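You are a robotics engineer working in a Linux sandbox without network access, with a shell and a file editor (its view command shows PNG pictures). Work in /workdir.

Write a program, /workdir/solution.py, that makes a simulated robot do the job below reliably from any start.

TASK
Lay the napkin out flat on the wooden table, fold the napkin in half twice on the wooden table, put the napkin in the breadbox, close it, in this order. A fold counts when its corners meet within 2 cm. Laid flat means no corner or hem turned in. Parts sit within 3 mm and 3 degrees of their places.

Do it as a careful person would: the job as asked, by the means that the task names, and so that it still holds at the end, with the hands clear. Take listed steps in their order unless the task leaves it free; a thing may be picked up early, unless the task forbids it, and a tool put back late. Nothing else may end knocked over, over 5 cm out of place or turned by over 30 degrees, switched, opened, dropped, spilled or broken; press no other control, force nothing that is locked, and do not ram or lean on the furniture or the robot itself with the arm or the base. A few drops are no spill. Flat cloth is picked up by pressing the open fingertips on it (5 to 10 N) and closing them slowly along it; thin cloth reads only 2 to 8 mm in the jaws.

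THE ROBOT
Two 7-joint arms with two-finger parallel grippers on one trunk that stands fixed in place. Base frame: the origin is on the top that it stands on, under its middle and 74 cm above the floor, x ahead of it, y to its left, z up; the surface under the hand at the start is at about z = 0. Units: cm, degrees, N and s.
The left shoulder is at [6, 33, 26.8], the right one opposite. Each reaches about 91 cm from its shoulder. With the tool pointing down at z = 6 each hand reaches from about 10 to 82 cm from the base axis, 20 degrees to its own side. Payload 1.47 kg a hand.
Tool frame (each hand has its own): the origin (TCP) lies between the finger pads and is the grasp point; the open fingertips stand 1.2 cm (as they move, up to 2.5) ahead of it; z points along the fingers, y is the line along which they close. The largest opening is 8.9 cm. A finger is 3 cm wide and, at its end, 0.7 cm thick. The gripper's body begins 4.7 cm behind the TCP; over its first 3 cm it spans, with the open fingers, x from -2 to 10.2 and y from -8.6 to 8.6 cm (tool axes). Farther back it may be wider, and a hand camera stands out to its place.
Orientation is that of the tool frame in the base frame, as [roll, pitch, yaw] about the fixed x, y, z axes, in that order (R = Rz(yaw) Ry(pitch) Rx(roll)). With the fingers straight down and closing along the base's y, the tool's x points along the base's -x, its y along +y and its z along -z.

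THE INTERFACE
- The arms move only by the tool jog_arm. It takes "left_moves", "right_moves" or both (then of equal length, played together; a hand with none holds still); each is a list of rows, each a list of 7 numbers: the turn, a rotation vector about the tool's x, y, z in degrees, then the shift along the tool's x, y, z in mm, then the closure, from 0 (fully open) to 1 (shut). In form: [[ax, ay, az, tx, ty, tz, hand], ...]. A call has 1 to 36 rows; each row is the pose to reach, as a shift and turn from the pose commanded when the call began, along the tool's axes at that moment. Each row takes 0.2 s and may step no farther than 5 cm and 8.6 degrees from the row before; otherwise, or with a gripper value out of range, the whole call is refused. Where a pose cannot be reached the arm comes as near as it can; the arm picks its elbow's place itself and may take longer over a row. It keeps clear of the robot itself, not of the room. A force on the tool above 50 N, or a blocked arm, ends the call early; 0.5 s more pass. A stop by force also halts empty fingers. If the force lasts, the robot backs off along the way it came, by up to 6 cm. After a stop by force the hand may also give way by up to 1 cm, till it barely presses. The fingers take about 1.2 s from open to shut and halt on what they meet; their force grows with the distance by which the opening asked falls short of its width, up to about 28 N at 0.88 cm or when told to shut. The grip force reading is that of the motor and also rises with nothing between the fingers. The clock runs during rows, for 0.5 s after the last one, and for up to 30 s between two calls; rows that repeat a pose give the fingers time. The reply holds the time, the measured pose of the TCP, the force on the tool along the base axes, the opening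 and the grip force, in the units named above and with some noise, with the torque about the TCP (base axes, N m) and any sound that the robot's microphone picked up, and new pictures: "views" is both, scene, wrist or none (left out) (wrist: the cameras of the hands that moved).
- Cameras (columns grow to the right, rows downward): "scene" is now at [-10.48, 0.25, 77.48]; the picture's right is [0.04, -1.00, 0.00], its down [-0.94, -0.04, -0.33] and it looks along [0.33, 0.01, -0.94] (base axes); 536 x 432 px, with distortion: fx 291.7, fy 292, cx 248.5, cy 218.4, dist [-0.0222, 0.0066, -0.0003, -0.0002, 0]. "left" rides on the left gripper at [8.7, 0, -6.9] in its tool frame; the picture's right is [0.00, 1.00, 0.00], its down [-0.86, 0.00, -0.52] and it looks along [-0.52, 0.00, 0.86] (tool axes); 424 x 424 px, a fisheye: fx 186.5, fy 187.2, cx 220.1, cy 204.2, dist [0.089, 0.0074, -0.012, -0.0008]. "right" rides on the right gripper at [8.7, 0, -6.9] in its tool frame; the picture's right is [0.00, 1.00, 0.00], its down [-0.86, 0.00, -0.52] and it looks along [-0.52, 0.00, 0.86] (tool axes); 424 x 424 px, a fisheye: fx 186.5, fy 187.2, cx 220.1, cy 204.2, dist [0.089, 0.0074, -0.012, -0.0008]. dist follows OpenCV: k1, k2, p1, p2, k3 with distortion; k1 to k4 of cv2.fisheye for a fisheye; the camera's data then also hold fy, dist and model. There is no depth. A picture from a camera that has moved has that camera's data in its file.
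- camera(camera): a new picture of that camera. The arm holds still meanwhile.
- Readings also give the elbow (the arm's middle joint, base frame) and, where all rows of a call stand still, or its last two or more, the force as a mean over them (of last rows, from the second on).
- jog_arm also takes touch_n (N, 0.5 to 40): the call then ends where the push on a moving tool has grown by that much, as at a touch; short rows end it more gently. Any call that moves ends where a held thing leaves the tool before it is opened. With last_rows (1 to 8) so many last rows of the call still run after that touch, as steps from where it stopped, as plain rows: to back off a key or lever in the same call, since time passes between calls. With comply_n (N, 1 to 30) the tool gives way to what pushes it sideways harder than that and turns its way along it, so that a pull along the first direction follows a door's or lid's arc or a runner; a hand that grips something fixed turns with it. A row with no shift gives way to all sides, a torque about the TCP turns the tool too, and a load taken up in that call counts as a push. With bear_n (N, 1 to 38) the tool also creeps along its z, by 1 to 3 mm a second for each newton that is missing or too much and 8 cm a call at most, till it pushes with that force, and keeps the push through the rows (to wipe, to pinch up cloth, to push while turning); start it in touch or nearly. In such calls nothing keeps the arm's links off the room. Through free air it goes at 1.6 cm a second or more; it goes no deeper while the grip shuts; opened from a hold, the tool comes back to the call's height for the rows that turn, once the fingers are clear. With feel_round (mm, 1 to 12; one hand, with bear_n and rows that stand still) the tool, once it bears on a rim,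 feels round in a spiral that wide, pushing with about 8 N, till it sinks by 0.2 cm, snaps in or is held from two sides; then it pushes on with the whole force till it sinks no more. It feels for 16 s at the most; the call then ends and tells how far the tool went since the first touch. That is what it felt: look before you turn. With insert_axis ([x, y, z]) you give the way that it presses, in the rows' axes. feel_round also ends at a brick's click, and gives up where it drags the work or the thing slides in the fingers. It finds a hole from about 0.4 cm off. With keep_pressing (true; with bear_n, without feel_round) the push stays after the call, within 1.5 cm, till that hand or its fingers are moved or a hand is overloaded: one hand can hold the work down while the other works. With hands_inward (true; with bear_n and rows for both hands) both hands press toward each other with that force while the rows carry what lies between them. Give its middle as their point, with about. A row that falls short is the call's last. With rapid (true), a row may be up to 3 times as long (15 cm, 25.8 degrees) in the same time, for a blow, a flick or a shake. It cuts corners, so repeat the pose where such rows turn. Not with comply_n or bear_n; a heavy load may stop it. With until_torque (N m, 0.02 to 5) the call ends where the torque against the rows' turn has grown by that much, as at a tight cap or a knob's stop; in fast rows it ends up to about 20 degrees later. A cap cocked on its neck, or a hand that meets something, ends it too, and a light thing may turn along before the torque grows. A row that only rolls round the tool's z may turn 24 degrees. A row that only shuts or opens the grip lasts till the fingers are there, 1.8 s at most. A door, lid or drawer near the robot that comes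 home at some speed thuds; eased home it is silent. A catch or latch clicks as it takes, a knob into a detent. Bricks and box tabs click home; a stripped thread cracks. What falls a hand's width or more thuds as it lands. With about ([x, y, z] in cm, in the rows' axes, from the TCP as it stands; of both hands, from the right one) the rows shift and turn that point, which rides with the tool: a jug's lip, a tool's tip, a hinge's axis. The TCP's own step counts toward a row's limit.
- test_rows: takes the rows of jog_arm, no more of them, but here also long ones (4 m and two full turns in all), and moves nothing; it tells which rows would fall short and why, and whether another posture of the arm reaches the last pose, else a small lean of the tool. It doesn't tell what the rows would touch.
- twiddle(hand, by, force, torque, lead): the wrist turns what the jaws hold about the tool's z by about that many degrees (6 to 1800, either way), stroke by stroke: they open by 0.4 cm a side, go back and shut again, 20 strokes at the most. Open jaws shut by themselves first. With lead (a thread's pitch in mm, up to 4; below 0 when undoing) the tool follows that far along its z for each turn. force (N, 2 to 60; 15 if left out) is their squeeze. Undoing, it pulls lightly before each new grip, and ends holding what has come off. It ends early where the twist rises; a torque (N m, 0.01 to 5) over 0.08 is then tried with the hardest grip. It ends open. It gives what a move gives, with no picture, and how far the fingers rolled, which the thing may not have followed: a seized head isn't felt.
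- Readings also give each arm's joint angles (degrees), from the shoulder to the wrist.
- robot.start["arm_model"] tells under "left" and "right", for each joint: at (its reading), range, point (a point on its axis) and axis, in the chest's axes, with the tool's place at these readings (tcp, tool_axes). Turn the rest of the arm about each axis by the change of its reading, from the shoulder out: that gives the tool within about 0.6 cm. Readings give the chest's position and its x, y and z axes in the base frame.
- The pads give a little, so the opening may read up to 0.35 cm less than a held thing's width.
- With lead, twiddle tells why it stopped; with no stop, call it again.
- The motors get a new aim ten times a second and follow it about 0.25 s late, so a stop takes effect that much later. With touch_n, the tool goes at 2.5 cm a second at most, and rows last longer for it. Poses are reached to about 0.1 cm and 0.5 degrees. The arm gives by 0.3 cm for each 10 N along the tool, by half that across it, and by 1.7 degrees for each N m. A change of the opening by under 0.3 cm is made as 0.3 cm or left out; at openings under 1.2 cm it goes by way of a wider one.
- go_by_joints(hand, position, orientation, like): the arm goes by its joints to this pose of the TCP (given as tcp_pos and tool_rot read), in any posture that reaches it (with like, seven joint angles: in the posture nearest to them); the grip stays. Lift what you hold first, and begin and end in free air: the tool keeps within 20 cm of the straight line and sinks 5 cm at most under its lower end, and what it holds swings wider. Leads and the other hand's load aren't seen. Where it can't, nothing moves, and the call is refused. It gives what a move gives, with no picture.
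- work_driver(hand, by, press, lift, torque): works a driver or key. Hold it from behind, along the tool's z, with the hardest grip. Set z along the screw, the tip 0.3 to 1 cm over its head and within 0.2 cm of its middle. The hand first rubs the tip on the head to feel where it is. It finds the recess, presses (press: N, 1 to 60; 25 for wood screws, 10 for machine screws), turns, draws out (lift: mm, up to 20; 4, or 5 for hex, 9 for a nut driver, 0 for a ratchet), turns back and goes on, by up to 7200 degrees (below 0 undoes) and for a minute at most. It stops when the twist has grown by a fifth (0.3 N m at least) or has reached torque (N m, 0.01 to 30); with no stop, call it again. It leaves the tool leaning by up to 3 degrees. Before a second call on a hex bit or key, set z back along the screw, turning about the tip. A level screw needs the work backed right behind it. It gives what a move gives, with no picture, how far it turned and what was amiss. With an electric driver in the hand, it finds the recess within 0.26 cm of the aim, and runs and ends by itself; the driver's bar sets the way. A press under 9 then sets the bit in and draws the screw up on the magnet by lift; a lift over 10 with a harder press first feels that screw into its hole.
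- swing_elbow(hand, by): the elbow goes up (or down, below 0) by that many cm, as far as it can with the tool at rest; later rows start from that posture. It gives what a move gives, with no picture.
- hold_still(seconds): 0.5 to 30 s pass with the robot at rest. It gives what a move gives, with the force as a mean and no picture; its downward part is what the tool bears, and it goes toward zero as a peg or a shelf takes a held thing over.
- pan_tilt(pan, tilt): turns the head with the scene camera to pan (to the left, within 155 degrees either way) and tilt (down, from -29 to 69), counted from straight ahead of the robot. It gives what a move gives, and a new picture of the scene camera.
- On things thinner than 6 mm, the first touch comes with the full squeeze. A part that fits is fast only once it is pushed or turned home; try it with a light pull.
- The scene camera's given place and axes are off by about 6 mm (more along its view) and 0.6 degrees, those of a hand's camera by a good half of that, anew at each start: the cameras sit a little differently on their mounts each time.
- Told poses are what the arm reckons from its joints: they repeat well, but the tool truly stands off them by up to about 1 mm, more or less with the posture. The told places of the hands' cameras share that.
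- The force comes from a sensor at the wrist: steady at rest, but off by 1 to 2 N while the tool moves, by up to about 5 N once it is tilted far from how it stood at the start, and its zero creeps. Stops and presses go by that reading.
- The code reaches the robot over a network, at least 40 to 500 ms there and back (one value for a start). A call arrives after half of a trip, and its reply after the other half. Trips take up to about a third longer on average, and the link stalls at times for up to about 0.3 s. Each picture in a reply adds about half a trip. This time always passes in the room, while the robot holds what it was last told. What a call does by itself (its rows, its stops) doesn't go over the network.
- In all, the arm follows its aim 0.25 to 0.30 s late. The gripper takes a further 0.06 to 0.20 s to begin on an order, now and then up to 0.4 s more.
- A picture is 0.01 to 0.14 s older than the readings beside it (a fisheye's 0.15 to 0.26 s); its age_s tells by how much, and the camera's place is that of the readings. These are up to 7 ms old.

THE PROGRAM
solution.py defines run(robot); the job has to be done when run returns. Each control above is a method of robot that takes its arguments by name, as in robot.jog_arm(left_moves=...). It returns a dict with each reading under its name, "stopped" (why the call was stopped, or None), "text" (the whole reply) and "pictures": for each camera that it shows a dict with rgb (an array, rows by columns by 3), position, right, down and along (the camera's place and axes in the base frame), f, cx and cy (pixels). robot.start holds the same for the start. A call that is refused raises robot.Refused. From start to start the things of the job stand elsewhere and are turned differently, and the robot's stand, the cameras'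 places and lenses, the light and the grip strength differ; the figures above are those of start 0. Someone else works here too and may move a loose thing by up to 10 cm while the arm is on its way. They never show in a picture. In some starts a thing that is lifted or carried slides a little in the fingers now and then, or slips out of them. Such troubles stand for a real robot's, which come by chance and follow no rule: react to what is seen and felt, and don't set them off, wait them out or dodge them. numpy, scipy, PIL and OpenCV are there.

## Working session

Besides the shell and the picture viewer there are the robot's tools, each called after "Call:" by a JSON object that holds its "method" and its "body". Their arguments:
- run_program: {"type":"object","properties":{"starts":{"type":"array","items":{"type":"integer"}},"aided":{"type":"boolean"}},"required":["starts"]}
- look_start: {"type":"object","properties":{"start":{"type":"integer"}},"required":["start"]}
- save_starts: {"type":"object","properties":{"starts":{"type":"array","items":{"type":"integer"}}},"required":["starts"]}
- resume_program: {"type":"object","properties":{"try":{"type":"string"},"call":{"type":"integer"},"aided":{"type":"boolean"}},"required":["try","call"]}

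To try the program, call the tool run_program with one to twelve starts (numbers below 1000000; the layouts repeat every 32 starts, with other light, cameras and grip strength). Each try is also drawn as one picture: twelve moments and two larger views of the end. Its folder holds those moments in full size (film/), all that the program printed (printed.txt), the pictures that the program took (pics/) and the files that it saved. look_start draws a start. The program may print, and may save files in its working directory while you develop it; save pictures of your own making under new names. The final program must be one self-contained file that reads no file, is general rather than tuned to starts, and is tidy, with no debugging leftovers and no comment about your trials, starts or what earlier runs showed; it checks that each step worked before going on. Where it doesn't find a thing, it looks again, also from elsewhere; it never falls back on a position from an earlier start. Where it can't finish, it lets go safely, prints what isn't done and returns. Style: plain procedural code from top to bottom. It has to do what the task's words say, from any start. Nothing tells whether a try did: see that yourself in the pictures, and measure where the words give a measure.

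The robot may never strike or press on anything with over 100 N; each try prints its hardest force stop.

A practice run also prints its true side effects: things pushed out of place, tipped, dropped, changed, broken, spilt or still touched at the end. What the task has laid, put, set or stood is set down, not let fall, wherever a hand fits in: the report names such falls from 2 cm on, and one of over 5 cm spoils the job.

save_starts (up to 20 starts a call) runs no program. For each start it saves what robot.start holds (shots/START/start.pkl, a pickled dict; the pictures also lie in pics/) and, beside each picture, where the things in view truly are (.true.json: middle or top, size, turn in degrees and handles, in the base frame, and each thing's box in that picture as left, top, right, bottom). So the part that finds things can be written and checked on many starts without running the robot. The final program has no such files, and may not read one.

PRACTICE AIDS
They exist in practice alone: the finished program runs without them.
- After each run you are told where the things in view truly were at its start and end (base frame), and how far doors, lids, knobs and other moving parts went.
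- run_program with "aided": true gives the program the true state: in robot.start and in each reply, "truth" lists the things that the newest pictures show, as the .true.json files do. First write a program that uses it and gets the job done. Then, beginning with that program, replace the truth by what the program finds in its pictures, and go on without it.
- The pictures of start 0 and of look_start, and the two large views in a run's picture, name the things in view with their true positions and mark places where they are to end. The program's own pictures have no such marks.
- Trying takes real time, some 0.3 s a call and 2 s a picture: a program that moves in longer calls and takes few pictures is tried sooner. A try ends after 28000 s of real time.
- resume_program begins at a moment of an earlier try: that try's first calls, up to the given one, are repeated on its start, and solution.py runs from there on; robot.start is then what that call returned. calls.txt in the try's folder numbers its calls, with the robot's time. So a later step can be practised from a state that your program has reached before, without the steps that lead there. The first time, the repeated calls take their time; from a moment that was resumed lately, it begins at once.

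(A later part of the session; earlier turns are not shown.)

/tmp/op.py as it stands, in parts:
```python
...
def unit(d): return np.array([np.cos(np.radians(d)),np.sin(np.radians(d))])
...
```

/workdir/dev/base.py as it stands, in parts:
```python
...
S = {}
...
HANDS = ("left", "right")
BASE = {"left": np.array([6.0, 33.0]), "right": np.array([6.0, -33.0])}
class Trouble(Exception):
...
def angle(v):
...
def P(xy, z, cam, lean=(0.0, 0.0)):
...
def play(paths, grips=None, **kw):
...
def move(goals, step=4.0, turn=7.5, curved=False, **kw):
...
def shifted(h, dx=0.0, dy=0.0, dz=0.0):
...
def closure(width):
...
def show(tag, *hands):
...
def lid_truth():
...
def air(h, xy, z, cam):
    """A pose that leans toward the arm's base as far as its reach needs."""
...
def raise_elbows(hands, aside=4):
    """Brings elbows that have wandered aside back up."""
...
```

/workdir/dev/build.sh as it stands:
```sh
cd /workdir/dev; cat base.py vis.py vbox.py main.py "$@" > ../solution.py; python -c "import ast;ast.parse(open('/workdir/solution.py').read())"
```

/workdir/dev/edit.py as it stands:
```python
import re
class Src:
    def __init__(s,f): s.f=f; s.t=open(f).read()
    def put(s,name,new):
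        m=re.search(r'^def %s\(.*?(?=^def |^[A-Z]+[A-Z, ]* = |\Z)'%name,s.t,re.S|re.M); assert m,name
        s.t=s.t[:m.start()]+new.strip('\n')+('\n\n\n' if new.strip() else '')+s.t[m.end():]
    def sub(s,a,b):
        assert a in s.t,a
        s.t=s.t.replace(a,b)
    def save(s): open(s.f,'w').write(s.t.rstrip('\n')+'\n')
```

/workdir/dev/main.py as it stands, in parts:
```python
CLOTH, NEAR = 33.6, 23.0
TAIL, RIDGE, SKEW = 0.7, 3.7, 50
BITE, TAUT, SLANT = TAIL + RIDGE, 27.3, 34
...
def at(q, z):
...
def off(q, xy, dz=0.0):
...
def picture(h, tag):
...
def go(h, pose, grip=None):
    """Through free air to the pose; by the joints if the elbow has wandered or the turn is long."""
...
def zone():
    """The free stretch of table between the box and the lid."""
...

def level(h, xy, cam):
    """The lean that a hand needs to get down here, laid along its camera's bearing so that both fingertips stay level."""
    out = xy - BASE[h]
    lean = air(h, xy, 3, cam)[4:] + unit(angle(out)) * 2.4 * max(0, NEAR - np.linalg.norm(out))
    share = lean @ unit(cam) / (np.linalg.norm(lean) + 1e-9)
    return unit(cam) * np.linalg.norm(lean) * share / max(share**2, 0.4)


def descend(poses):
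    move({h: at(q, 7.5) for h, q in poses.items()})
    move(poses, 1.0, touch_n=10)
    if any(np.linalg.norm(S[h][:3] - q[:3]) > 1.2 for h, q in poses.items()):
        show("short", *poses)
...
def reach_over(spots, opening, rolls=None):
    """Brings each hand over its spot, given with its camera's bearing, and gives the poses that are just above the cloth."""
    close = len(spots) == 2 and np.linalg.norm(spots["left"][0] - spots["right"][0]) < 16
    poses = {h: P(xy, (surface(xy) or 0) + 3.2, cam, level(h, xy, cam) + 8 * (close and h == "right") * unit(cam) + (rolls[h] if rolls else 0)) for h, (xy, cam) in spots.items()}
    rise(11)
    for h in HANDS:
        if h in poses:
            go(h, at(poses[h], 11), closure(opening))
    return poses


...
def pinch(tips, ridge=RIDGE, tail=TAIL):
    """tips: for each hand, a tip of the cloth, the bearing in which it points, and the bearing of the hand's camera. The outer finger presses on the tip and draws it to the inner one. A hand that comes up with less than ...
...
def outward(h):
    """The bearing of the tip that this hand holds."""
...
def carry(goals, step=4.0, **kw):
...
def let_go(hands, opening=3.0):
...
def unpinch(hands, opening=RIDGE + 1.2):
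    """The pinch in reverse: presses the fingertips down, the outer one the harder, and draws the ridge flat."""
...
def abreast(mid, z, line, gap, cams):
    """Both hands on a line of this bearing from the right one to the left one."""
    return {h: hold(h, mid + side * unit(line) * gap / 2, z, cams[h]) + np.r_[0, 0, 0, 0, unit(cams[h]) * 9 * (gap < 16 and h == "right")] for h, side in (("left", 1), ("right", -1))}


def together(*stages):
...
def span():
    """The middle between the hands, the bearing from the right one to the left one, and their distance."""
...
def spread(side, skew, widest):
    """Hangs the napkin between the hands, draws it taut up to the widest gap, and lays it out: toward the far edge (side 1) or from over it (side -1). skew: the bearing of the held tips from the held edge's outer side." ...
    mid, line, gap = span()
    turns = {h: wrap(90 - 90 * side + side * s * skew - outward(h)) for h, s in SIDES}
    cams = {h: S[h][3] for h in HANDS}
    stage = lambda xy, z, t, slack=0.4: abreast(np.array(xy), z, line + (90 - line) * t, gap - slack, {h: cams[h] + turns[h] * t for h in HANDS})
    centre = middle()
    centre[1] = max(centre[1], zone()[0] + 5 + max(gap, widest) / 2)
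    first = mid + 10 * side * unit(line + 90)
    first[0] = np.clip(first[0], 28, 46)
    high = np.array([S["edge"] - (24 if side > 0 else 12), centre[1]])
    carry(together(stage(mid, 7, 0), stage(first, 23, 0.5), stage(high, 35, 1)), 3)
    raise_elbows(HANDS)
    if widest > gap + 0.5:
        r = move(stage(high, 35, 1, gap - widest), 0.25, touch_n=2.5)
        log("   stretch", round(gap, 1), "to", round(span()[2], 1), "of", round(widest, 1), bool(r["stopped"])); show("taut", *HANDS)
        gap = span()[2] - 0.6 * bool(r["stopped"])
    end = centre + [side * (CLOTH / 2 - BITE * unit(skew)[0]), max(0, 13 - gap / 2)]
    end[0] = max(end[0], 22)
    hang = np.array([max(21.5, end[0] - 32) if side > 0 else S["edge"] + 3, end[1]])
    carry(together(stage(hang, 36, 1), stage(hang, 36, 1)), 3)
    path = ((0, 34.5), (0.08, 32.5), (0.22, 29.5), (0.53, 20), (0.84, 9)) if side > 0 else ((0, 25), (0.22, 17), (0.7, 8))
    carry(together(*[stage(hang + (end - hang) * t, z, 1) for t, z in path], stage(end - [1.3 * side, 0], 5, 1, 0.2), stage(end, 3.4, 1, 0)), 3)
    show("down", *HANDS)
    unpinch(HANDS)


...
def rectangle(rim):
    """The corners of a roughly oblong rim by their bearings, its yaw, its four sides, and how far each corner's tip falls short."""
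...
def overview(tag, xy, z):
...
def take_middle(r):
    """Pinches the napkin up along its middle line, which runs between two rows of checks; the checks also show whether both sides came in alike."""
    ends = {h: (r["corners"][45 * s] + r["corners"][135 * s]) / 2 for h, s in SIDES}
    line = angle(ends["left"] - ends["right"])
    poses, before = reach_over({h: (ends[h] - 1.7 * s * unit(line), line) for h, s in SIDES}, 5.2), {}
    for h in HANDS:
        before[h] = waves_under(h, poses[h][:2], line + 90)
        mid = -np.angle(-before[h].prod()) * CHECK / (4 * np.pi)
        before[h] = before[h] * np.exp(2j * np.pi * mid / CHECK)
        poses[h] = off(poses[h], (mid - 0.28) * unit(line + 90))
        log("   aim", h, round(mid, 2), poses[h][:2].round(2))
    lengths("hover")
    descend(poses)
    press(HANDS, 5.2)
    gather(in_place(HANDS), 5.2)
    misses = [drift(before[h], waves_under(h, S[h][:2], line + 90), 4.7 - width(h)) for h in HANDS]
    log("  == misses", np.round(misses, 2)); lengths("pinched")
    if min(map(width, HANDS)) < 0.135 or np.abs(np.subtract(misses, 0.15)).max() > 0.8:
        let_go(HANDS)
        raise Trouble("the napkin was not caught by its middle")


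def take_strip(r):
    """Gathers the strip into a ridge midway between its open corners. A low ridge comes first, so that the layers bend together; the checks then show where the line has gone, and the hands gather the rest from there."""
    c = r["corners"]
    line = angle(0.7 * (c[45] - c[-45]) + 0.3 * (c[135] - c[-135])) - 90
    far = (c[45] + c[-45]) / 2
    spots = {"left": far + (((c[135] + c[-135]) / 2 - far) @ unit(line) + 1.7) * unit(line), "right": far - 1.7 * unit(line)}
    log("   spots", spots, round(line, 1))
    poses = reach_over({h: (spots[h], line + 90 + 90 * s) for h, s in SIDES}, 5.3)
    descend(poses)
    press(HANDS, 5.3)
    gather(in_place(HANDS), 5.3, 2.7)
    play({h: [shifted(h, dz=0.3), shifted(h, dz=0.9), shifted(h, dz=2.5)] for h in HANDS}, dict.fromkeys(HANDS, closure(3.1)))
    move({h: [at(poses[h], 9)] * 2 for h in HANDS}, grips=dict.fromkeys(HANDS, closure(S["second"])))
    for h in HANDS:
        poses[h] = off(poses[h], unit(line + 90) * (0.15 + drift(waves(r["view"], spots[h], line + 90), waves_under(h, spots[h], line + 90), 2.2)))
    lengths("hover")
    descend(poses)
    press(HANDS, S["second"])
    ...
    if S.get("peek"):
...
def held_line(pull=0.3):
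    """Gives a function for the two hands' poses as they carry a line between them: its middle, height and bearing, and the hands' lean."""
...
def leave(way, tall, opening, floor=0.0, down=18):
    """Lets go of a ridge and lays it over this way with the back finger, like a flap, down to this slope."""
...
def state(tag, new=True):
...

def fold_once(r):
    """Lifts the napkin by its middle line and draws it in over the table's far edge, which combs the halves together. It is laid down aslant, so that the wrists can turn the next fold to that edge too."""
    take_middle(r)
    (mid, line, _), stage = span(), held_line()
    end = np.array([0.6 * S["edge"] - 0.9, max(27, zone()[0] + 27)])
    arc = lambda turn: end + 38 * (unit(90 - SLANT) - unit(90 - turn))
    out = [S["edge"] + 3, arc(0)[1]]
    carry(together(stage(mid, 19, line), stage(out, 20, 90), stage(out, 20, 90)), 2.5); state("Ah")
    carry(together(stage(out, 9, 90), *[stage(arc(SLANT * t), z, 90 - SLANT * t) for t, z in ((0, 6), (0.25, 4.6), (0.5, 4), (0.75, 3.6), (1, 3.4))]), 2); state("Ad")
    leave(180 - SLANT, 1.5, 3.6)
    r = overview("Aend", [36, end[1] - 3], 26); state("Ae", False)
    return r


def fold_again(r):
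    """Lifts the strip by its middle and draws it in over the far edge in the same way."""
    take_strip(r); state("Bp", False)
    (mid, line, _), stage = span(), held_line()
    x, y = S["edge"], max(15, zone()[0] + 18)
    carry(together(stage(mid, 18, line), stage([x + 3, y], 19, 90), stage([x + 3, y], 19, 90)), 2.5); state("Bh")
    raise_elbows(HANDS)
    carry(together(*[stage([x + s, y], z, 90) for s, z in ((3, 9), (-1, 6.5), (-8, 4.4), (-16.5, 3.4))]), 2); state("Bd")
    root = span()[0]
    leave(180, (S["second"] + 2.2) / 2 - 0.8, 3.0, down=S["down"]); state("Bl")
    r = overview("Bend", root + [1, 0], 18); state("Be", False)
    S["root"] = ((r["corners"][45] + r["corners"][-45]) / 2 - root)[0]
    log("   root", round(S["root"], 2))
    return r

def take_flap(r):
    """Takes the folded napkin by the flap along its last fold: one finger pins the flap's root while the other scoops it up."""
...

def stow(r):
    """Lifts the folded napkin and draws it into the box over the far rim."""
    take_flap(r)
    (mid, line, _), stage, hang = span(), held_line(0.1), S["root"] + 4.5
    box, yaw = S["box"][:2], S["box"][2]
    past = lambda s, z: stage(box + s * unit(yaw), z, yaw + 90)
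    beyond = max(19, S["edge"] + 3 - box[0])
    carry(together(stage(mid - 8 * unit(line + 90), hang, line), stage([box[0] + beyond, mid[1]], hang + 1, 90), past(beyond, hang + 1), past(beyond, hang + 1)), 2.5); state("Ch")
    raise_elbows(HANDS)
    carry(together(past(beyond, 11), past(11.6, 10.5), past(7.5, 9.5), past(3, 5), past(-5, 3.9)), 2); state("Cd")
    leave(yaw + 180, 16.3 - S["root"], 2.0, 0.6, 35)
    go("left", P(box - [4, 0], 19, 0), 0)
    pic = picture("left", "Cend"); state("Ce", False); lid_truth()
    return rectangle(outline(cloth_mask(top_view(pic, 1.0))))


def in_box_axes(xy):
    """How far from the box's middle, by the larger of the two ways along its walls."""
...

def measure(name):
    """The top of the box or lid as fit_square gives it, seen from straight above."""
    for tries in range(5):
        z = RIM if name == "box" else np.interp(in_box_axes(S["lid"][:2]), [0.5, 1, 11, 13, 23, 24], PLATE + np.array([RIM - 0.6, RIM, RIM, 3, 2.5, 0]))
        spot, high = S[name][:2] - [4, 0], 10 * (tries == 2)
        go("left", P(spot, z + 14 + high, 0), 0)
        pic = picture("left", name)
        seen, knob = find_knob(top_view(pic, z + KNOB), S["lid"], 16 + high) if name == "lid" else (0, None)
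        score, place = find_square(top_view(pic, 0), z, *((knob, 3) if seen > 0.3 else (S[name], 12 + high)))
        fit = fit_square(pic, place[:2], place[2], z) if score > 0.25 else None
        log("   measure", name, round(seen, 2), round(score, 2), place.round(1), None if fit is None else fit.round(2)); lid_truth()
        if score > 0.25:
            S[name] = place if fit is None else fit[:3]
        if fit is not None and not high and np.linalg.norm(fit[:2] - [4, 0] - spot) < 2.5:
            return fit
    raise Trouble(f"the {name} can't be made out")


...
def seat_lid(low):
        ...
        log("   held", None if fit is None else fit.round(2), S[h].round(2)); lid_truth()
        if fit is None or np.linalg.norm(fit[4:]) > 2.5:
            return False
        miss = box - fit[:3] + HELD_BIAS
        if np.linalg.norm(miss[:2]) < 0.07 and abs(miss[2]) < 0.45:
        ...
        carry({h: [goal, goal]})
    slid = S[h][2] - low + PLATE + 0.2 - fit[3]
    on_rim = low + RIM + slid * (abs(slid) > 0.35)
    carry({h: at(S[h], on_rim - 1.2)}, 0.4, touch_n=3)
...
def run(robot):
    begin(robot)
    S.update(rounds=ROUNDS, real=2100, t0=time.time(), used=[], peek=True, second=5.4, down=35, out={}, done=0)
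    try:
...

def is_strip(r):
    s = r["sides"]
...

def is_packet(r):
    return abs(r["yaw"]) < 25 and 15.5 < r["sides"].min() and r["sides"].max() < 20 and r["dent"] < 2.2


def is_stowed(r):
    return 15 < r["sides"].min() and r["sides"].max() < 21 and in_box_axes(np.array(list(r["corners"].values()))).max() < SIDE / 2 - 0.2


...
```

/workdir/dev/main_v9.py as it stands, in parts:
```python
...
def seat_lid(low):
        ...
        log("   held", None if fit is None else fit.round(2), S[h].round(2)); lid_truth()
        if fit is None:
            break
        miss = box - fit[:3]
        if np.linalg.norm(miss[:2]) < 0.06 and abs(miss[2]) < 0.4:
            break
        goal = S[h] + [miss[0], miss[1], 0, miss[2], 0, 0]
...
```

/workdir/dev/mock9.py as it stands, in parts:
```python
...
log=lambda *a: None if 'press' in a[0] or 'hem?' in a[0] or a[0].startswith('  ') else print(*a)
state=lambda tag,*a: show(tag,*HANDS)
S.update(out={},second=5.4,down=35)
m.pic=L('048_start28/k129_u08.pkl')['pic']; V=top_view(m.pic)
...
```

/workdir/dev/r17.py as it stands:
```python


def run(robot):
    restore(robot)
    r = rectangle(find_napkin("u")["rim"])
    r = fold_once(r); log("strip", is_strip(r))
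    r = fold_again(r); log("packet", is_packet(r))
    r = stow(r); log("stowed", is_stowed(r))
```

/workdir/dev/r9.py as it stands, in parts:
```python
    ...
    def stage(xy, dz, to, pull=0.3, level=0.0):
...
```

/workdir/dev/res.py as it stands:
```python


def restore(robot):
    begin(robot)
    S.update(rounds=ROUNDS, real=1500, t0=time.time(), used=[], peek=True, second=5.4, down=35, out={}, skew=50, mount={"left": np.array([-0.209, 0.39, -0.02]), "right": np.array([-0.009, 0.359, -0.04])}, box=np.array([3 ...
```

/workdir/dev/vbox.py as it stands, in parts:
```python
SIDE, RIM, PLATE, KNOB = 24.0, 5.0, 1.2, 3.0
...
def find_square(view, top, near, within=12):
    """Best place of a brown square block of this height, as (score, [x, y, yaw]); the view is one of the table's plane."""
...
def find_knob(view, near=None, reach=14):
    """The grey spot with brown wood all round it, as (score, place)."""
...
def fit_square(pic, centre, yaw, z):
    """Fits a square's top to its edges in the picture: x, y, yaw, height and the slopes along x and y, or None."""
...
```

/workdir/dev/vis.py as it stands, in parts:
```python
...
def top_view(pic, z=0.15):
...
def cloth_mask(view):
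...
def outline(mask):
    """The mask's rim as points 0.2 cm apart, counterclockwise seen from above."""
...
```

```bash
cd /workdir/dev; cp main.py main_v11.py; cat > /tmp/e1.py <<'EOF'
from edit import Src
s=Src('main.py')
s.put('level', '''def level(h, xy, cam):
    """The lean that a hand needs to get down here, laid along its camera's bearing so that both fingertips stay level."""
    out = xy - BASE[h]
    lean = air(h, xy, 3, cam)[4:] + unit(angle(out)) * 2.4 * max(0, NEAR - np.linalg.norm(out))
    share = lean @ unit(cam) / (np.linalg.norm(lean) + 1e-9)
    return unit(cam) * np.linalg.norm(lean) * share / max(share**2, 0.4)


def give_way(h, cam, gap):
    """The lean by which one hand keeps its wrist off the other's when they work close together."""
    return unit(cam) * 8.5 * (gap < 16 and h == S["leans"])
''')
s.sub('''    close = len(spots) == 2 and np.linalg.norm(spots["left"][0] - spots["right"][0]) < 16
''','''    gap = np.linalg.norm(spots["left"][0] - spots["right"][0]) if len(spots) == 2 else np.inf
''')
s.sub('''8 * (close and h == "right") * unit(cam)''','''give_way(h, cam, gap)''')
s.sub('''unit(cams[h]) * 9 * (gap < 16 and h == "right")]''','''give_way(h, cams[h], gap)]''')
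s.put('unpinch','''def unpinch(hands, opening=RIDGE + 1.2, slack=0.0):
    """The pinch in reverse: presses the fingertips down, the outer one the harder, and draws the ridge flat, and the slack behind it."""
    move({h: np.r_[S[h][:4], level(h, S[h][:2], S[h][3]) + give_way(h, S[h][3], span()[2]) + 1.2 * unit(outward(h))] for h in hands})
    play({h: [S[h]] * 5 for h in hands}, bear_n=4)
    widths = [0, *np.linspace(0, opening, 9)[1:], opening]
    play({h: [off(S[h], unit(outward(h)) * w * (0.47 + slack / opening)) for w in widths] for h in hands}, {h: [closure(w) for w in widths] for h in hands}, bear_n=4)
    show("unpinched", *hands)
    move({h: shifted(h, dz=9) for h in hands}, step=2.5)
''')
s.sub('''np.abs(np.subtract(misses, 0.15)).max() > 0.8:''','''np.abs(np.subtract(misses, 0.15)).max() > 0.55 + leeway():''')
s.sub('''    log("   spots", spots, round(line, 1))
''','''    log("   spots", spots, round(line, 1))
    S["leans"] = "right"
''')
s.put('leave','''def leave(way, tall, opening):
    """Lets go of a ridge and lays it over this way with the back finger, like a flap."""
    let_go(HANDS, opening)
    arc = [(0, tall)] + [(opening / 2 - 0.1 + tall * c, tall * s) for c, s in map(unit, np.linspace(80, 18, 4))]
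    move({h: [at(off(S[h], along * unit(way)), 2.35 + z) for along, z in arc + [(arc[-1][0], 8.5)]] for h in HANDS}, 1.5)
''')
s.put('fold_once','''def fold_once(r):
    """Lifts the napkin by its middle line and draws it in over the table's far edge, which combs the halves together. It is laid down aslant, so that the wrists can turn the next fold to that edge too."""
    take_middle(r)
    (mid, line, _), stage = span(), held_line()
    end = np.array([0.6 * S["edge"] - 0.9, max(27, zone()[0] + 27)])
    arc = lambda turn: end + 38 * (unit(90 - SLANT) - unit(90 - turn))
    out = lambda beyond, z: stage([S["edge"] + beyond, arc(0)[1]], z, 90)
    carry(together(stage(mid, 20, line), out(5.5, 22), out(5.5, 22)), 2.5); state("Ah")
    carry(together(out(5.5, 8), out(3, 4.6), *[stage(arc(SLANT * t), z, 90 - SLANT * t) for t, z in ((0, 4), (0.25, 3.7), (0.5, 3.6), (0.75, 3.5), (1, 3.4))]), 2); state("Ad")
    leave(180 - SLANT, 1.5, 3.6)
    r = overview("Aend", [36, end[1] - 3], 26); state("Ae", False)
    return r
''')
s.put('fold_again','''def fold_again(r):
    """Lifts the strip by its middle and draws it in over the far edge in the same way."""
    take_strip(r); state("Bp", False)
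    (mid, line, _), stage = span(), held_line()
    out = lambda beyond, z: stage([S["edge"] + beyond, max(15, zone()[0] + 18)], z, 90)
    carry(together(stage(mid, 18.5, line), out(5, 20), out(5, 20)), 2.5); state("Bh")
    raise_elbows(HANDS)
    carry(together(out(5, 8), out(2.5, 4.8), out(-1, 4.2), out(-8, 3.7), out(-16.5, 3.4)), 2); state("Bd")
    root = span()[0]
    leave(180, 3.0, 3.0); state("Bl")
    r = overview("Bend", root + [1, 0], 18); state("Be", False)
    return r
''')
src=open('main.py').read()
s.put('take_flap','''def take_open_end(r):
    """Pinches all layers of the folded napkin at its open end, so that its corners can't part."""
    c = r["corners"]
    line = angle(c[45] + c[135] - c[-45] - c[-135])
    S["leans"] = "left"
    pinch({"left": (c[45] - 1.4 * unit(line), line - 90, line), "right": (c[-45] + 2.1 * unit(line), line - 90, line + 180)}, 4.6, 2.2); state("Cp")
''')
s.put('stow','''def stow(r):
    """Hangs the folded napkin into the box and lays it down; the hands land going backward, so that the open end doesn't turn under."""
    take_open_end(r)
    (mid, line, _), stage = span(), held_line(0.1)
    box, yaw = S["box"][:2], S["box"][2]
    past = lambda s, z: stage(box + s * unit(yaw), z, yaw + 90)
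    carry(together(stage(mid + 6 * unit(line + 90), 13, line), stage(mid + 6 * unit(line + 90), 20, line), past(-6.5, 20), past(-6.5, 20), past(-6.5, 20)), 2.5); state("Ch")
    raise_elbows(HANDS)
    carry(together(past(-7.5, 14), past(-6, 11.5), past(-2.5, 8), past(2.8, 5.8)), 1.5); state("Cd")
    carry(together(past(1, 3.9)), 0.6); state("Cl")
    unpinch(HANDS, 5.6, 0.6)
    go("left", P(box - [4, 0], 19, 0), 0)
    pic = picture("left", "Cend"); state("Ce", False); lid_truth()
    return rectangle(outline(cloth_mask(top_view(pic, 1.0))))
''')
s.put('measure','''def measure(name):
    """The top of the box or lid as fit_square gives it, seen from straight above."""
    for high, cam in ((0, 0), (0, 0), (10, 0), (0, 0), (0, 0), (0, 40), (0, -40), (0, 80)):
        z = RIM if name == "box" else np.interp(in_box_axes(S["lid"][:2]), [0.5, 1, 11, 13, 23, 24], PLATE + np.array([RIM - 0.6, RIM, RIM, 3, 2.5, 0]))
        aim = S[name][:2].copy()
        go("left", P(aim - 4 * unit(cam), z + 14 + high, cam), 0)
        pic = picture("left", name)
        seen, knob = find_knob(top_view(pic, z + KNOB), S["lid"], 16 + high) if name == "lid" else (0, None)
        score, place = find_square(top_view(pic, 0), z, *((knob, 3) if seen > 0.3 else (S[name], 12 + high)))
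        fit = fit_square(pic, place[:2], place[2], z) if score > 0.25 else None
        log("   measure", name, round(seen, 2), round(score, 2), place.round(1), None if fit is None else fit.round(2)); lid_truth()
        if score > 0.25:
            S[name] = place if fit is None else fit[:3]
        if fit is not None and not high and np.linalg.norm(fit[:2] - aim) < 2.5:
            return fit
    raise Trouble(f"the {name} can't be made out")
''')
s.sub('''        if fit is None or np.linalg.norm(fit[4:]) > 2.5:
            return False
''','''        if fit is None:
            break
        if np.linalg.norm(fit[4:]) > 2.5:
            return False
''')
s.sub('''    slid = S[h][2] - low + PLATE + 0.2 - fit[3]
''','''    slid = 0 if fit is None else S[h][2] - low + PLATE + 0.2 - fit[3]
''')
s.put('is_strip','''def leeway():
    """How much is overlooked once there are few rounds left to start anew."""
    return np.interp(S["rounds"], [4, 12], [1.5, 0])


def is_strip(r):
    across, along, more = r["sides"][[0, 2]], r["sides"][[1, 3]], leeway()
    return abs(r["yaw"] + SLANT) < 10 and np.abs(across - 17.1).max() < 0.72 + more and np.abs(along - 34.1).max() < 0.9 + more and r["dent"] < 1.1 + more
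''')
s.put('is_packet','''def is_packet(r):
    return abs(r["yaw"]) < 25 and np.abs(r["sides"] - 17.05).max() < 0.95 + leeway() and r["dent"] < 0.9 + leeway()
''')
s.put('is_stowed','''def is_stowed(r):
    return np.abs(r["sides"] - 17).max() < 2.5 + leeway() and in_box_axes(np.array(list(r["corners"].values()))).max() < SIDE / 2 - 0.2
''')
s.sub('second=5.4, down=35, out={}, done=0','second=5.4, leans="right", out={}, done=0')
s.save()
EOF
PYTHONPATH=/workdir/dev python /tmp/e1.py; sed -i 's/second=5.4, down=35,/second=5.4, leans="right",/' res.py; grep -n "take_flap\|take_open_end\|S\[\"root\"\]\|S\[\"down\"\]" main.py; grep -n "fit_square\|Cend" /dev/null; cd /workdir/runs; for d in 054_* 053_*; do awk '/== Ce/{f=1} f&&/rect/{sub(/.*yaw/,"yaw");print FILENAME,$0;f=0}' $d/log.txt; done; sed -i 's/second=5.4,down=35/second=5.4,leans="right",rounds=20/; s/print(S\[.root.\]); //' /workdir/dev/mock9.py; cd /workdir/dev; sh build.sh; cd /tmp/m; python /workdir/dev/mock9.py 2>&1 | cut -c1-220 | tail -80
```

```text
784:def take_open_end(r):
794:    take_open_end(r)
054_start0/log.txt yaw 4 sides [17.4 17.1 17.4 17.3] short [0.1 0.2 0.4 0.3] area 300 dent 0.4
054_start14/log.txt yaw 9 sides [17.3 17.3 18.2 17.7] short [ 0.8 -0.   0.1  1.4] area 304 dent 1.1
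054_start15/log.txt yaw 1 sides [17.6 17.4 18.2 18. ] short [0.6 0.3 0.2 1.4] area 312 dent 1.2
054_start16/log.txt yaw -7 sides [17.7 17.6 17.6 19. ] short [0.7 1.1 1.1 0.8] area 318 dent 0.9
054_start18/log.txt yaw 4 sides [17.4 17.2 17.5 17.2] short [0.4 0.3 0.5 0.6] area 298 dent 0.4
054_start21/log.txt yaw 4 sides [17.7 17.8 17.9 18.3] short [0.  0.9 1.1 0.3] area 315 dent 0.9
054_start8/log.txt yaw 3 sides [17.3 17.3 17.2 17.4] short [0.3 0.6 0.4 0.2] area 299 dent 0.4
053_start0/log.txt yaw 5 sides [17.3 17.3 17.5 17.7] short [0.1 0.2 0.5 0.4] area 305 dent 0.4
======= 54.3 -14 [36.5 33. ]
True
   Ah ([60.0, 36.0, 22.0, 90.0, 0.0, 0.0], 87) ([60.0, 5.0, 22.0, 90.0, -2.0, -1.0], 55)
   Ad ([40.0, 40.0, 3.0, 56.0, -0.0, 0.0], 45) ([23.0, 14.0, 3.0, 56.0, -0.0, -0.0], -14)
   Ae ([36.0, 24.0, 26.0, 0.0, -0.0, 0.0], 17) ([44.0, -30.0, 22.0, -45.0, -0.0, -0.0], -50)
   gathered ([31.0, 27.0, 3.0, 146.0, 0.0, 0.0], 159) ([43.0, 20.0, 3.0, -34.0, 7.0, -5.0], -89)
   gathered ([31.0, 27.0, 3.0, 146.0, 0.0, 0.0], 158) ([43.0, 20.0, 3.0, -34.0, 7.0, -5.0], -89)
   Bp ([31.0, 27.0, 3.0, 146.0, 0.0, 0.0], 158) ([43.0, 20.0, 3.0, -34.0, 7.0, -5.0], -89)
   Bh ([59.0, 23.0, 20.0, 90.0, 0.0, 0.0], 100) ([59.0, 9.0, 20.0, -90.0, -4.0, -12.0], -128)
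   Bd ([38.0, 23.0, 3.0, 90.0, 0.0, 0.0], 107) ([38.0, 9.0, 3.0, -90.0, -0.0, -8.0], -143)
   Bl ([34.0, 23.0, 11.0, 90.0, 0.0, 0.0], 110) ([34.0, 9.0, 11.0, -90.0, -0.0, -8.0], -147)
   Be ([39.0, 16.0, 18.0, 0.0, -0.0, 0.0], 27) ([44.0, -30.0, 22.0, -45.0, 0.0, 0.0], -50)
   gathered ([45.0, 23.0, 3.0, 90.0, -0.0, 9.0], 104) ([45.0, 10.0, 3.0, -90.0, 0.0, 0.0], -137)
   Cp ([45.0, 23.0, 3.0, 90.0, -0.0, 9.0], 104) ([45.0, 10.0, 3.0, -90.0, 0.0, 0.0], -137)
   Ch ([32.0, -7.0, 20.0, 90.0, 0.0, 8.0], 147) ([32.0, -21.0, 20.0, -90.0, 0.0, 0.0], -115)
   Cd ([41.0, -7.0, 6.0, 90.0, -0.0, 8.0], 139) ([41.0, -21.0, 6.0, -90.0, 0.0, 0.0], -109)
   Cl ([39.0, -7.0, 4.0, 90.0, -0.0, 9.0], 140) ([39.0, -21.0, 4.0, -90.0, 0.0, 0.0], -110)
   unpinched ([43.0, -7.0, 4.0, 90.0, 1.0, 9.0], 138) ([43.0, -21.0, 4.0, -90.0, 1.0, 0.0], -108)
   Ce ([34.0, -14.0, 19.0, 0.0, 0.0, 0.0], 59) ([36.0, -54.0, 22.0, -45.0, 0.0, 0.0], -10)
======= 59.3 -9 [41.5 25. ]
True
   Ah ([65.0, 39.0, 22.0, 90.0, 0.0, 0.0], 84) ([65.0, 8.0, 22.0, 90.0, -11.0, -8.0], 56)
   Ad ([43.0, 43.0, 3.0, 56.0, 0.0, 0.0], 41) ([26.0, 17.0, 3.0, 56.0, -0.0, -0.0], -12)
   Ae ([36.0, 27.0, 26.0, -0.0, 1.0, -0.0], 11) ([44.0, -30.0, 22.0, -45.0, -0.0, -0.0], -50)
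   gathered ([34.0, 30.0, 3.0, 146.0, 0.0, 0.0], 151) ([46.0, 23.0, 3.0, -34.0, 7.0, -5.0], -89)
   gathered ([34.0, 30.0, 3.0, 146.0, 0.0, 0.0], 151) ([46.0, 23.0, 3.0, -34.0, 7.0, -5.0], -89)
   Bp ([34.0, 30.0, 3.0, 146.0, 0.0, 0.0], 151) ([46.0, 23.0, 3.0, -34.0, 7.0, -5.0], -89)
   Bh ([64.0, 28.0, 20.0, 90.0, 0.0, 0.0], 95) ([64.0, 14.0, 20.0, -90.0, -16.0, -21.0], -126)
   Bd ([43.0, 28.0, 3.0, 90.0, 0.0, 0.0], 98) ([43.0, 14.0, 3.0, -90.0, -0.0, -8.0], -142)
   Bl ([39.0, 28.0, 11.0, 90.0, 0.0, 0.0], 99) ([39.0, 14.0, 11.0, -90.0, -0.0, -8.0], -145)
   Be ([44.0, 21.0, 18.0, 0.0, -0.0, 0.0], 18) ([44.0, -30.0, 22.0, -45.0, 0.0, 0.0], -50)
   gathered ([50.0, 28.0, 3.0, 90.0, 0.0, 8.0], 96) ([50.0, 14.0, 3.0, -90.0, 0.0, 0.0], -137)
   Cp ([50.0, 28.0, 3.0, 90.0, 0.0, 8.0], 96) ([50.0, 14.0, 3.0, -90.0, 0.0, 0.0], -137)
   Ch ([37.0, -2.0, 20.0, 90.0, 0.0, 9.0], 139) ([37.0, -16.0, 20.0, -90.0, 0.0, 0.0], -119)
   Cd ([46.0, -2.0, 6.0, 90.0, -0.0, 8.0], 131) ([46.0, -16.0, 6.0, -90.0, 0.0, 0.0], -113)
   Cl ([44.0, -2.0, 4.0, 90.0, 0.0, 9.0], 133) ([44.0, -16.0, 4.0, -90.0, 0.0, 0.0], -114)
   unpinched ([48.0, -2.0, 4.0, 90.0, 1.0, 9.0], 130) ([48.0, -16.0, 4.0, -90.0, 1.0, 0.0], -112)
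   Ce ([39.0, -9.0, 19.0, -0.0, 0.0, 0.0], 52) ([36.0, -54.0, 22.0, -45.0, 0.0, 0.0], -10)
======= 59.3 -19 [41.5 25. ]
True
   Ah ([65.0, 36.0, 22.0, 90.0, 0.0, 0.0], 87) ([65.0, 5.0, 22.0, 90.0, -8.0, -5.0], 58)
   Ad ([43.0, 40.0, 3.0, 56.0, 0.0, 0.0], 46) ([26.0, 14.0, 3.0, 56.0, -0.0, -0.0], -11)
   Ae ([36.0, 24.0, 26.0, -0.0, 0.0, 0.0], 17) ([44.0, -30.0, 22.0, -45.0, -0.0, -0.0], -50)
   gathered ([34.0, 27.0, 3.0, 146.0, 0.0, 0.0], 157) ([46.0, 20.0, 3.0, -34.0, 7.0, -5.0], -87)
   gathered ([34.0, 27.0, 3.0, 146.0, 0.0, 0.0], 157) ([46.0, 20.0, 3.0, -34.0, 7.0, -5.0], -87)
   Bp ([34.0, 27.0, 3.0, 146.0, 0.0, 0.0], 157) ([46.0, 20.0, 3.0, -34.0, 7.0, -5.0], -87)
   Bh ([64.0, 22.0, 20.0, 90.0, 0.0, 0.0], 101) ([64.0, 8.0, 20.0, -90.0, -10.0, -15.0], -124)
   Bd ([43.0, 22.0, 3.0, 90.0, 0.0, 0.0], 107) ([43.0, 8.0, 3.0, -90.0, -0.0, -8.0], -138)
   Bl ([39.0, 22.0, 11.0, 90.0, 0.0, 0.0], 109) ([39.0, 8.0, 11.0, -90.0, -0.0, -8.0], -142)
   Be ([44.0, 15.0, 18.0, -0.0, -0.0, 0.0], 25) ([44.0, -30.0, 22.0, -45.0, 0.0, 0.0], -50)
   gathered ([50.0, 22.0, 3.0, 90.0, -0.0, 8.0], 104) ([50.0, 8.0, 3.0, -90.0, 0.0, 0.0], -133)
   Cp ([50.0, 22.0, 3.0, 90.0, -0.0, 8.0], 104) ([50.0, 8.0, 3.0, -90.0, 0.0, 0.0], -133)
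   Ch ([37.0, -12.0, 20.0, 90.0, 0.0, 9.0], 146) ([37.0, -26.0, 20.0, -90.0, 0.0, 0.0], -103)
   Cd ([46.0, -12.0, 6.0, 90.0, -0.0, 8.0], 138) ([46.0, -26.0, 6.0, -90.0, 0.0, 0.0], -100)
   Cl ([44.0, -12.0, 4.0, 90.0, -0.0, 9.0], 140) ([44.0, -26.0, 4.0, -90.0, 0.0, 0.0], -101)
   unpinched ([48.0, -12.0, 4.0, 90.0, 1.0, 9.0], 137) ([48.0, -26.0, 4.0, -90.0, 1.0, 0.0], -100)
   Ce ([39.0, -19.0, 19.0, 0.0, 0.0, 0.0], 57) ([36.0, -54.0, 22.0, -45.0, 0.0, 0.0], -10)
======= 54.3 -9 [36.5 33. ]
True
   Ah ([60.0, 39.0, 22.0, 90.0, 0.0, 0.0], 84) ([60.0, 8.0, 22.0, 90.0, -4.0, -3.0], 53)
   Ad ([40.0, 43.0, 3.0, 56.0, 0.0, 0.0], 40) ([23.0, 17.0, 3.0, 56.0, -0.0, -0.0], -15)
   Ae ([36.0, 27.0, 26.0, -0.0, 0.0, 0.0], 11) ([44.0, -30.0, 22.0, -45.0, -0.0, -0.0], -50)
   gathered ([31.0, 30.0, 3.0, 146.0, 0.0, 0.0], 152) ([43.0, 23.0, 3.0, -34.0, 7.0, -5.0], -91)
   gathered ([31.0, 30.0, 3.0, 146.0, 0.0, 0.0], 152) ([43.0, 23.0, 3.0, -34.0, 7.0, -5.0], -91)
   Bp ([31.0, 30.0, 3.0, 146.0, 0.0, 0.0], 152) ([43.0, 23.0, 3.0, -34.0, 7.0, -5.0], -91)
   Bh ([59.0, 28.0, 20.0, 90.0, 0.0, 0.0], 95) ([59.0, 14.0, 20.0, -90.0, -8.0, -16.0], -130)
   Bd ([38.0, 28.0, 3.0, 90.0, 0.0, 0.0], 99) ([38.0, 14.0, 3.0, -90.0, -0.0, -8.0], -146)
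   Bl ([34.0, 28.0, 11.0, 90.0, 0.0, 0.0], 100) ([34.0, 14.0, 11.0, -90.0, -0.0, -8.0], -150)
   Be ([39.0, 21.0, 18.0, -0.0, 0.0, 0.0], 20) ([44.0, -30.0, 22.0, -45.0, 0.0, 0.0], -50)
   gathered ([45.0, 28.0, 3.0, 90.0, -0.0, 9.0], 97) ([45.0, 14.0, 3.0, -90.0, 0.0, -0.0], -140)
   Cp ([45.0, 28.0, 3.0, 90.0, -0.0, 9.0], 97) ([45.0, 14.0, 3.0, -90.0, 0.0, -0.0], -140)
   Ch ([32.0, -2.0, 20.0, 90.0, -0.0, 9.0], 144) ([32.0, -16.0, 20.0, -90.0, 0.0, -0.0], -124)
   Cd ([41.0, -2.0, 6.0, 90.0, 0.0, 8.0], 135) ([41.0, -16.0, 6.0, -90.0, 0.0, -0.0], -116)
   Cl ([39.0, -2.0, 4.0, 90.0, -0.0, 9.0], 137) ([39.0, -16.0, 4.0, -90.0, 0.0, -0.0], -117)
   unpinched ([43.0, -2.0, 4.0, 90.0, 1.0, 9.0], 134) ([43.0, -16.0, 4.0, -90.0, 1.0, -0.0], -115)
   Ce ([34.0, -9.0, 19.0, -0.0, 0.0, 0.0], 56) ([36.0, -54.0, 22.0, -45.0, 0.0, 0.0], -10)
```

```bash
cd /workdir/dev; cat > /tmp/e2.py <<'EOF'
from edit import Src
s=Src('main.py')
s.sub('''    hang = np.array([max(21.5, end[0] - 32) if side > 0 else S["edge"] + 3, end[1]])
''','''    low = side < 0 and S["rounds"] % 2
    log("   comb", side, "LOW" if low else "HIGH")
    hang = np.array([max(21.5, end[0] - 32) if side > 0 else S["edge"] + 3 + 2 * low, end[1]])
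''')
s.sub('''if side > 0 else ((0, 25), (0.22, 17), (0.7, 8))
''','''if side > 0 else ((0, 9), (0.07, 5.2), (0.25, 4.4), (0.7, 4)) if low else ((0, 25), (0.22, 17), (0.7, 8))
''')
s.sub('''stage(end - [1.3 * side, 0], 5, 1, 0.2)''','''stage(end - [1.3 * side, 0], path[-1][1] / 4 + 3, 1, 0.2)''')
s.save()
EOF
PYTHONPATH=/workdir/dev python /tmp/e2.py; sh build.sh res.py r17.py; python -c "import ast;ast.parse(open('/workdir/solution.py').read())"
```

```text
(no output)
```

Call:
{"method": "resume_program", "body": {"try": "035_start0", "call": 185, "aided": true}}

```text
start 0: the program ran to its end; ended at 586 s after 81 calls; force stops 0; side effects: none; picture: runs/055_start0/film.png
truly, at the start (base frame, cm): napkin middle [7.6, 58.5, 1.8], its own corners [[5.6, 62.8, 0.1], [13.8, 66.0, 1.2], [14.9, 55.0, 0.4], [-1.5, 51.3, 0.1]], 27% lying open; wooden table top [15.3, 16.0, 0.0], turned -90.0 degrees; breadbox inside top [38.3, -14.0, 0.6], turned 90.0 degrees; breadbox lid middle [39.3, 58.0, 2.1], turned 90.0 degrees; breadbox middle [38.3, -14.0, 2.5], turned 90.0 degrees
truly, at the end (base frame, cm): napkin middle [38.1, -8.6, 2.1], its own corners [[49.5, -4.7, 0.8], [37.1, -9.3, 1.2], [46.6, -21.3, 1.1], [47.3, -4.9, 0.7]], 26% lying open; wooden table top [15.3, 16.0, 0.0], turned -90.0 degrees; breadbox inside top [38.3, -14.0, 0.6], turned 90.0 degrees; breadbox lid middle [39.2, 66.9, 2.1], turned 90.0 degrees; breadbox middle [38.3, -14.0, 2.5], turned 90.0 degrees
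```

```bash
cd /workdir/runs/055_start0; grep -v "press\|servo" log.txt | cut -c1-200 | tail -70; ls *.pkl
```

```text
[u] call=3 t=421.5 real=6
     napkin [[19.6, 14.7, 0.1], [19.8, 48.8, 0.1], [54.1, 49.3, 0.1], [53.5, 15.6, 0.3]] 1.0 0.7 apart [33.7 33.9 34.1 34.3 47.3 48.9]
   rect {45: [53.8, 48.9], 135: [19.5, 49.4], -135: [19.6, 15.1], -45: [53.5, 15.2]} yaw 0 sides [34.3 34.2 33.9 33.7] short [ 0.6  0.8 -0.2  0.6] area 1156 dent 0.5
   aim left -0.26 [37.18 47.44]
   aim right 0.0 [36.85 16.86]
  == true hover left w 5.21 off -0.46 long 34.3 k +0.4 | right w 5.15 off +0.01 long 33.9 k +0.8 |
[gathered] call=13 t=443.7 real=59
     left [37.4 47.5  2.6 89.9  0.1 -0.2] force=[-1.3, 0.9, 7.6] moment=[-0.08, -0.11, 0.0] grip_width=0.2 elbow=[12.01, 35.8, 55.79]
     right [37.  17.1  2.6 90.   0.2 -0. ] force=[-0.6, -0.6, 8.7] moment=[0.01, -0.03, 0.01] grip_width=0.2 elbow=[18.11, -14.5, 46.7]
  == misses [0.26 0.26]
  == true pinched left w 0.2 off +0.32 long 30.9 k +0.8 | right w 0.2 off +0.41 long 29.0 k +1.3 |
  == Ah call 17 w 0.2 0.2 k0 [59.3  3.2  3.2] rel0 [[-0.1, 33.8, 0.0], [-0.2, 34.8, -0.1], [1.7, 0.9, 0.6]] top 20.3 max 34.8
  == Ad call 19 w 0.2 0.2 k0 [35.1  4.3  0.1] rel0 [[19.1, 28.5, 0.0], [19.4, 28.7, 0.0], [-0.1, 0.7, 0.1]] top 2.4 max 34.6
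[Aend] call=25 t=468.5 real=175
     napkin [[35.1, 4.3, 0.1], [54.2, 32.8, 0.1], [54.5, 33.0, 0.1], [35.0, 5.0, 0.2]] 0.51 0.8 apart [ 0.4  0.7 33.8 34.1 34.3 34.6]
   rect {45: [54.2, 32.6], 135: [40.1, 42.0], -135: [21.0, 14.0], -45: [35.2, 4.1]} yaw -34 sides [16.9 33.9 17.3 34.2] short [ 0.5  0.2 -0.   0.5] area 580 dent 0.4
  == Ae call 25 w 8.88 8.85 k0 [35.1  4.3  0.1] rel0 [[19.1, 28.5, 0.0], [19.4, 28.7, 0.0], [-0.1, 0.7, 0.1]] top 0.8 max 34.6
strip True
   spots {'left': array([31.88673779, 26.92909312]), 'right': array([43.28948449, 19.28266078])} -33.8
[gathered] call=34 t=491.1 real=242
     left [ 32.2  26.9   2.7 146.4  -0.2   0.2] force=[-2.0, 2.4, 13.4] moment=[0.02, -0.17, 0.03] grip_width=2.69 elbow=[5.71, 32.71, 56.61]
     right [ 43.3  19.6   2.8 -34.    6.8  -4.6] force=[0.0, -0.7, 8.7] moment=[0.04, -0.12, -0.01] grip_width=2.69 elbow=[22.19, -13.48, 42.41]
  == true hover w 5.35 5.35 off [-0.32 -0.75] along [-1.8 -1.6 -1.8 -1.3] across [ 15.6 -16.2 -16.6  15.1]
[gathered] call=44 t=514.7 real=356
     left [ 32.3  27.3   2.6 145.9  -0.2   0.5] force=[0.1, -0.5, 3.5] moment=[-0.08, -0.15, 0.03] grip_width=0.28 elbow=[5.8, 32.59, 56.6]
     right [ 43.5  19.9   2.9 -33.6   7.2  -4.1] force=[-1.4, -1.3, 9.0] moment=[-0.08, -0.03, -0.02] grip_width=0.67 elbow=[22.4, -13.2, 41.9]
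  == misses {'left': np.float64(-0.2), 'right': np.float64(-0.24)}
  == true pinched w 0.28 0.67 off [ 0.06 -0.42] along [-2.2 -1.7 -2.  -1.7] across [ 14.  -13.9 -14.1  13.2]
  == Bp call 46 w 0.28 0.67 k0 [37.5  7.   0.1] rel0 [[15.1, 23.5, 0.0], [15.4, 23.5, 0.0], [0.1, 0.9, 0.1]] top 3.0 max 28.1
  == Bh call 48 w 0.28 0.48 k0 [60.1  8.5  1.9] rel0 [[0.4, 0.0, 0.4], [0.8, 0.0, 0.3], [-1.2, 0.5, 1.0]] top 19.5 max 2.2
  == Bd call 50 w 0.28 0.53 k0 [52.1  8.4  0.1] rel0 [[-0.2, -0.4, 0.1], [0.1, -0.7, 0.1], [-1.1, 0.0, 0.0]] top 3.7 max 1.4
  == Bl call 53 w 2.97 3.0 k0 [52.   8.4  0.1] rel0 [[-0.1, -0.4, 0.1], [0.0, -0.7, 0.1], [-1.1, 0.0, 0.0]] top 1.8 max 1.3
[Bend] call=59 t=541.0 real=491
     napkin [[52.0, 8.4, 0.1], [51.9, 8.0, 0.2], [52.0, 7.7, 0.2], [50.9, 8.4, 0.1]] 0.25 1.8 apart [0.3 0.4 0.7 1.1 1.1 1.3]
   rect {45: [51.9, 25.0], 135: [34.8, 24.7], -135: [34.4, 7.8], -45: [51.8, 7.8]} yaw 0 sides [17.1 16.9 17.4 17.2] short [0.2 0.8 0.2 0.3] area 292 dent 0.5
  == Be call 59 w 8.88 8.88 k0 [52.   8.4  0.1] rel0 [[-0.1, -0.4, 0.1], [0.0, -0.7, 0.1], [-1.1, 0.0, 0.0]] top 1.8 max 1.3
packet True
[gathered] call=66 t=558.3 real=530
     left [45.8 23.5  2.9 89.3 -0.8  8.4] force=[1.4, -0.1, 7.9] moment=[0.03, -0.17, 0.03] grip_width=0.59 elbow=[16.3, 30.51, 54.62]
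     right [ 45.6  10.1   2.8 -90.5  -0.4  -0.3] force=[2.0, 0.2, 8.2] moment=[-0.03, -0.1, 0.02] grip_width=0.53 elbow=[20.79, -17.11, 47.11]
  == Cp call 67 w 0.59 0.53 k0 [51.4  8.9  0.1] rel0 [[-0.2, 0.0, 0.1], [-3.0, -1.0, 0.6], [-1.1, -0.2, 0.0]] top 2.1 max 3.2
  == Ch call 69 w 0.28 0.2 k0 [45.6 -4.4  2.5] rel0 [[-9.7, -5.5, 4.1], [-12.9, -17.7, 11.8], [-3.0, 0.3, -1.8]] top 18.9 max 24.9
  == Cd call 71 w 0.28 0.2 k0 [45.8 -3.2  1.7] rel0 [[-11.0, -6.5, -0.3], [-5.2, -18.8, -1.0], [-2.7, -0.7, -1.0]] top 6.9 max 19.5
  == Cl call 73 w 0.28 0.2 k0 [45.6 -3.2  1. ] rel0 [[-11.1, -6.5, 0.3], [-3.8, -18.6, -0.1], [-2.4, -1.1, -0.3]] top 7.1 max 19.0
[unpinched] call=76 t=576.6 real=726
     left [42.4 -6.8  3.3 89.6  1.2  8.3] force=[-0.7, 0.9, 0.2] moment=[-0.09, -0.08, 0.04] grip_width=5.57 elbow=[21.51, 23.1, 50.21]
     right [ 42.4 -20.1   3.1 -89.9   1.1   0.1] force=[0.0, -0.3, -0.2] moment=[0.05, -0.03, -0.01] grip_width=5.57 elbow=[14.29, -28.91, 55.1]
  == Ce call 81 w 8.85 8.85 k0 [49.5 -4.7  0.8] rel0 [[-12.4, -4.6, 0.4], [-2.9, -16.6, 0.3], [-2.2, -0.2, -0.1]] top 6.0 max 16.9
     true breadbox [38.3, -14.0, 2.5] 90.0 0 [0.0, 5.0]
     true breadbox lid [39.2, 66.9, 2.1] 90.0 0 [0.0, 4.2]
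   rect {45: [48.2, 1.4], 135: [27.6, 1.6], -135: [27.4, -21.6], -45: [49.2, -21.6]} yaw 0 sides [20.6 23.2 21.8 23. ] short [3.1 2.2 5.5 2.2] area 357 dent 5.2
stowed False
k003_u.pkl
k007_ridge.pkl
k008_ridge.pkl
k014_ridge.pkl
k015_ridge.pkl
k017_Ah.pkl
k019_Ad.pkl
k025_Aend.pkl
k037_ridge.pkl
k038_ridge.pkl
k045_ridge.pkl
k046_ridge.pkl
k048_Bh.pkl
k050_Bd.pkl
k053_Bl.pkl
k059_Bend.pkl
k067_Cp.pkl
k069_Ch.pkl
k071_Cd.pkl
k073_Cl.pkl
k081_Cend.pkl
```

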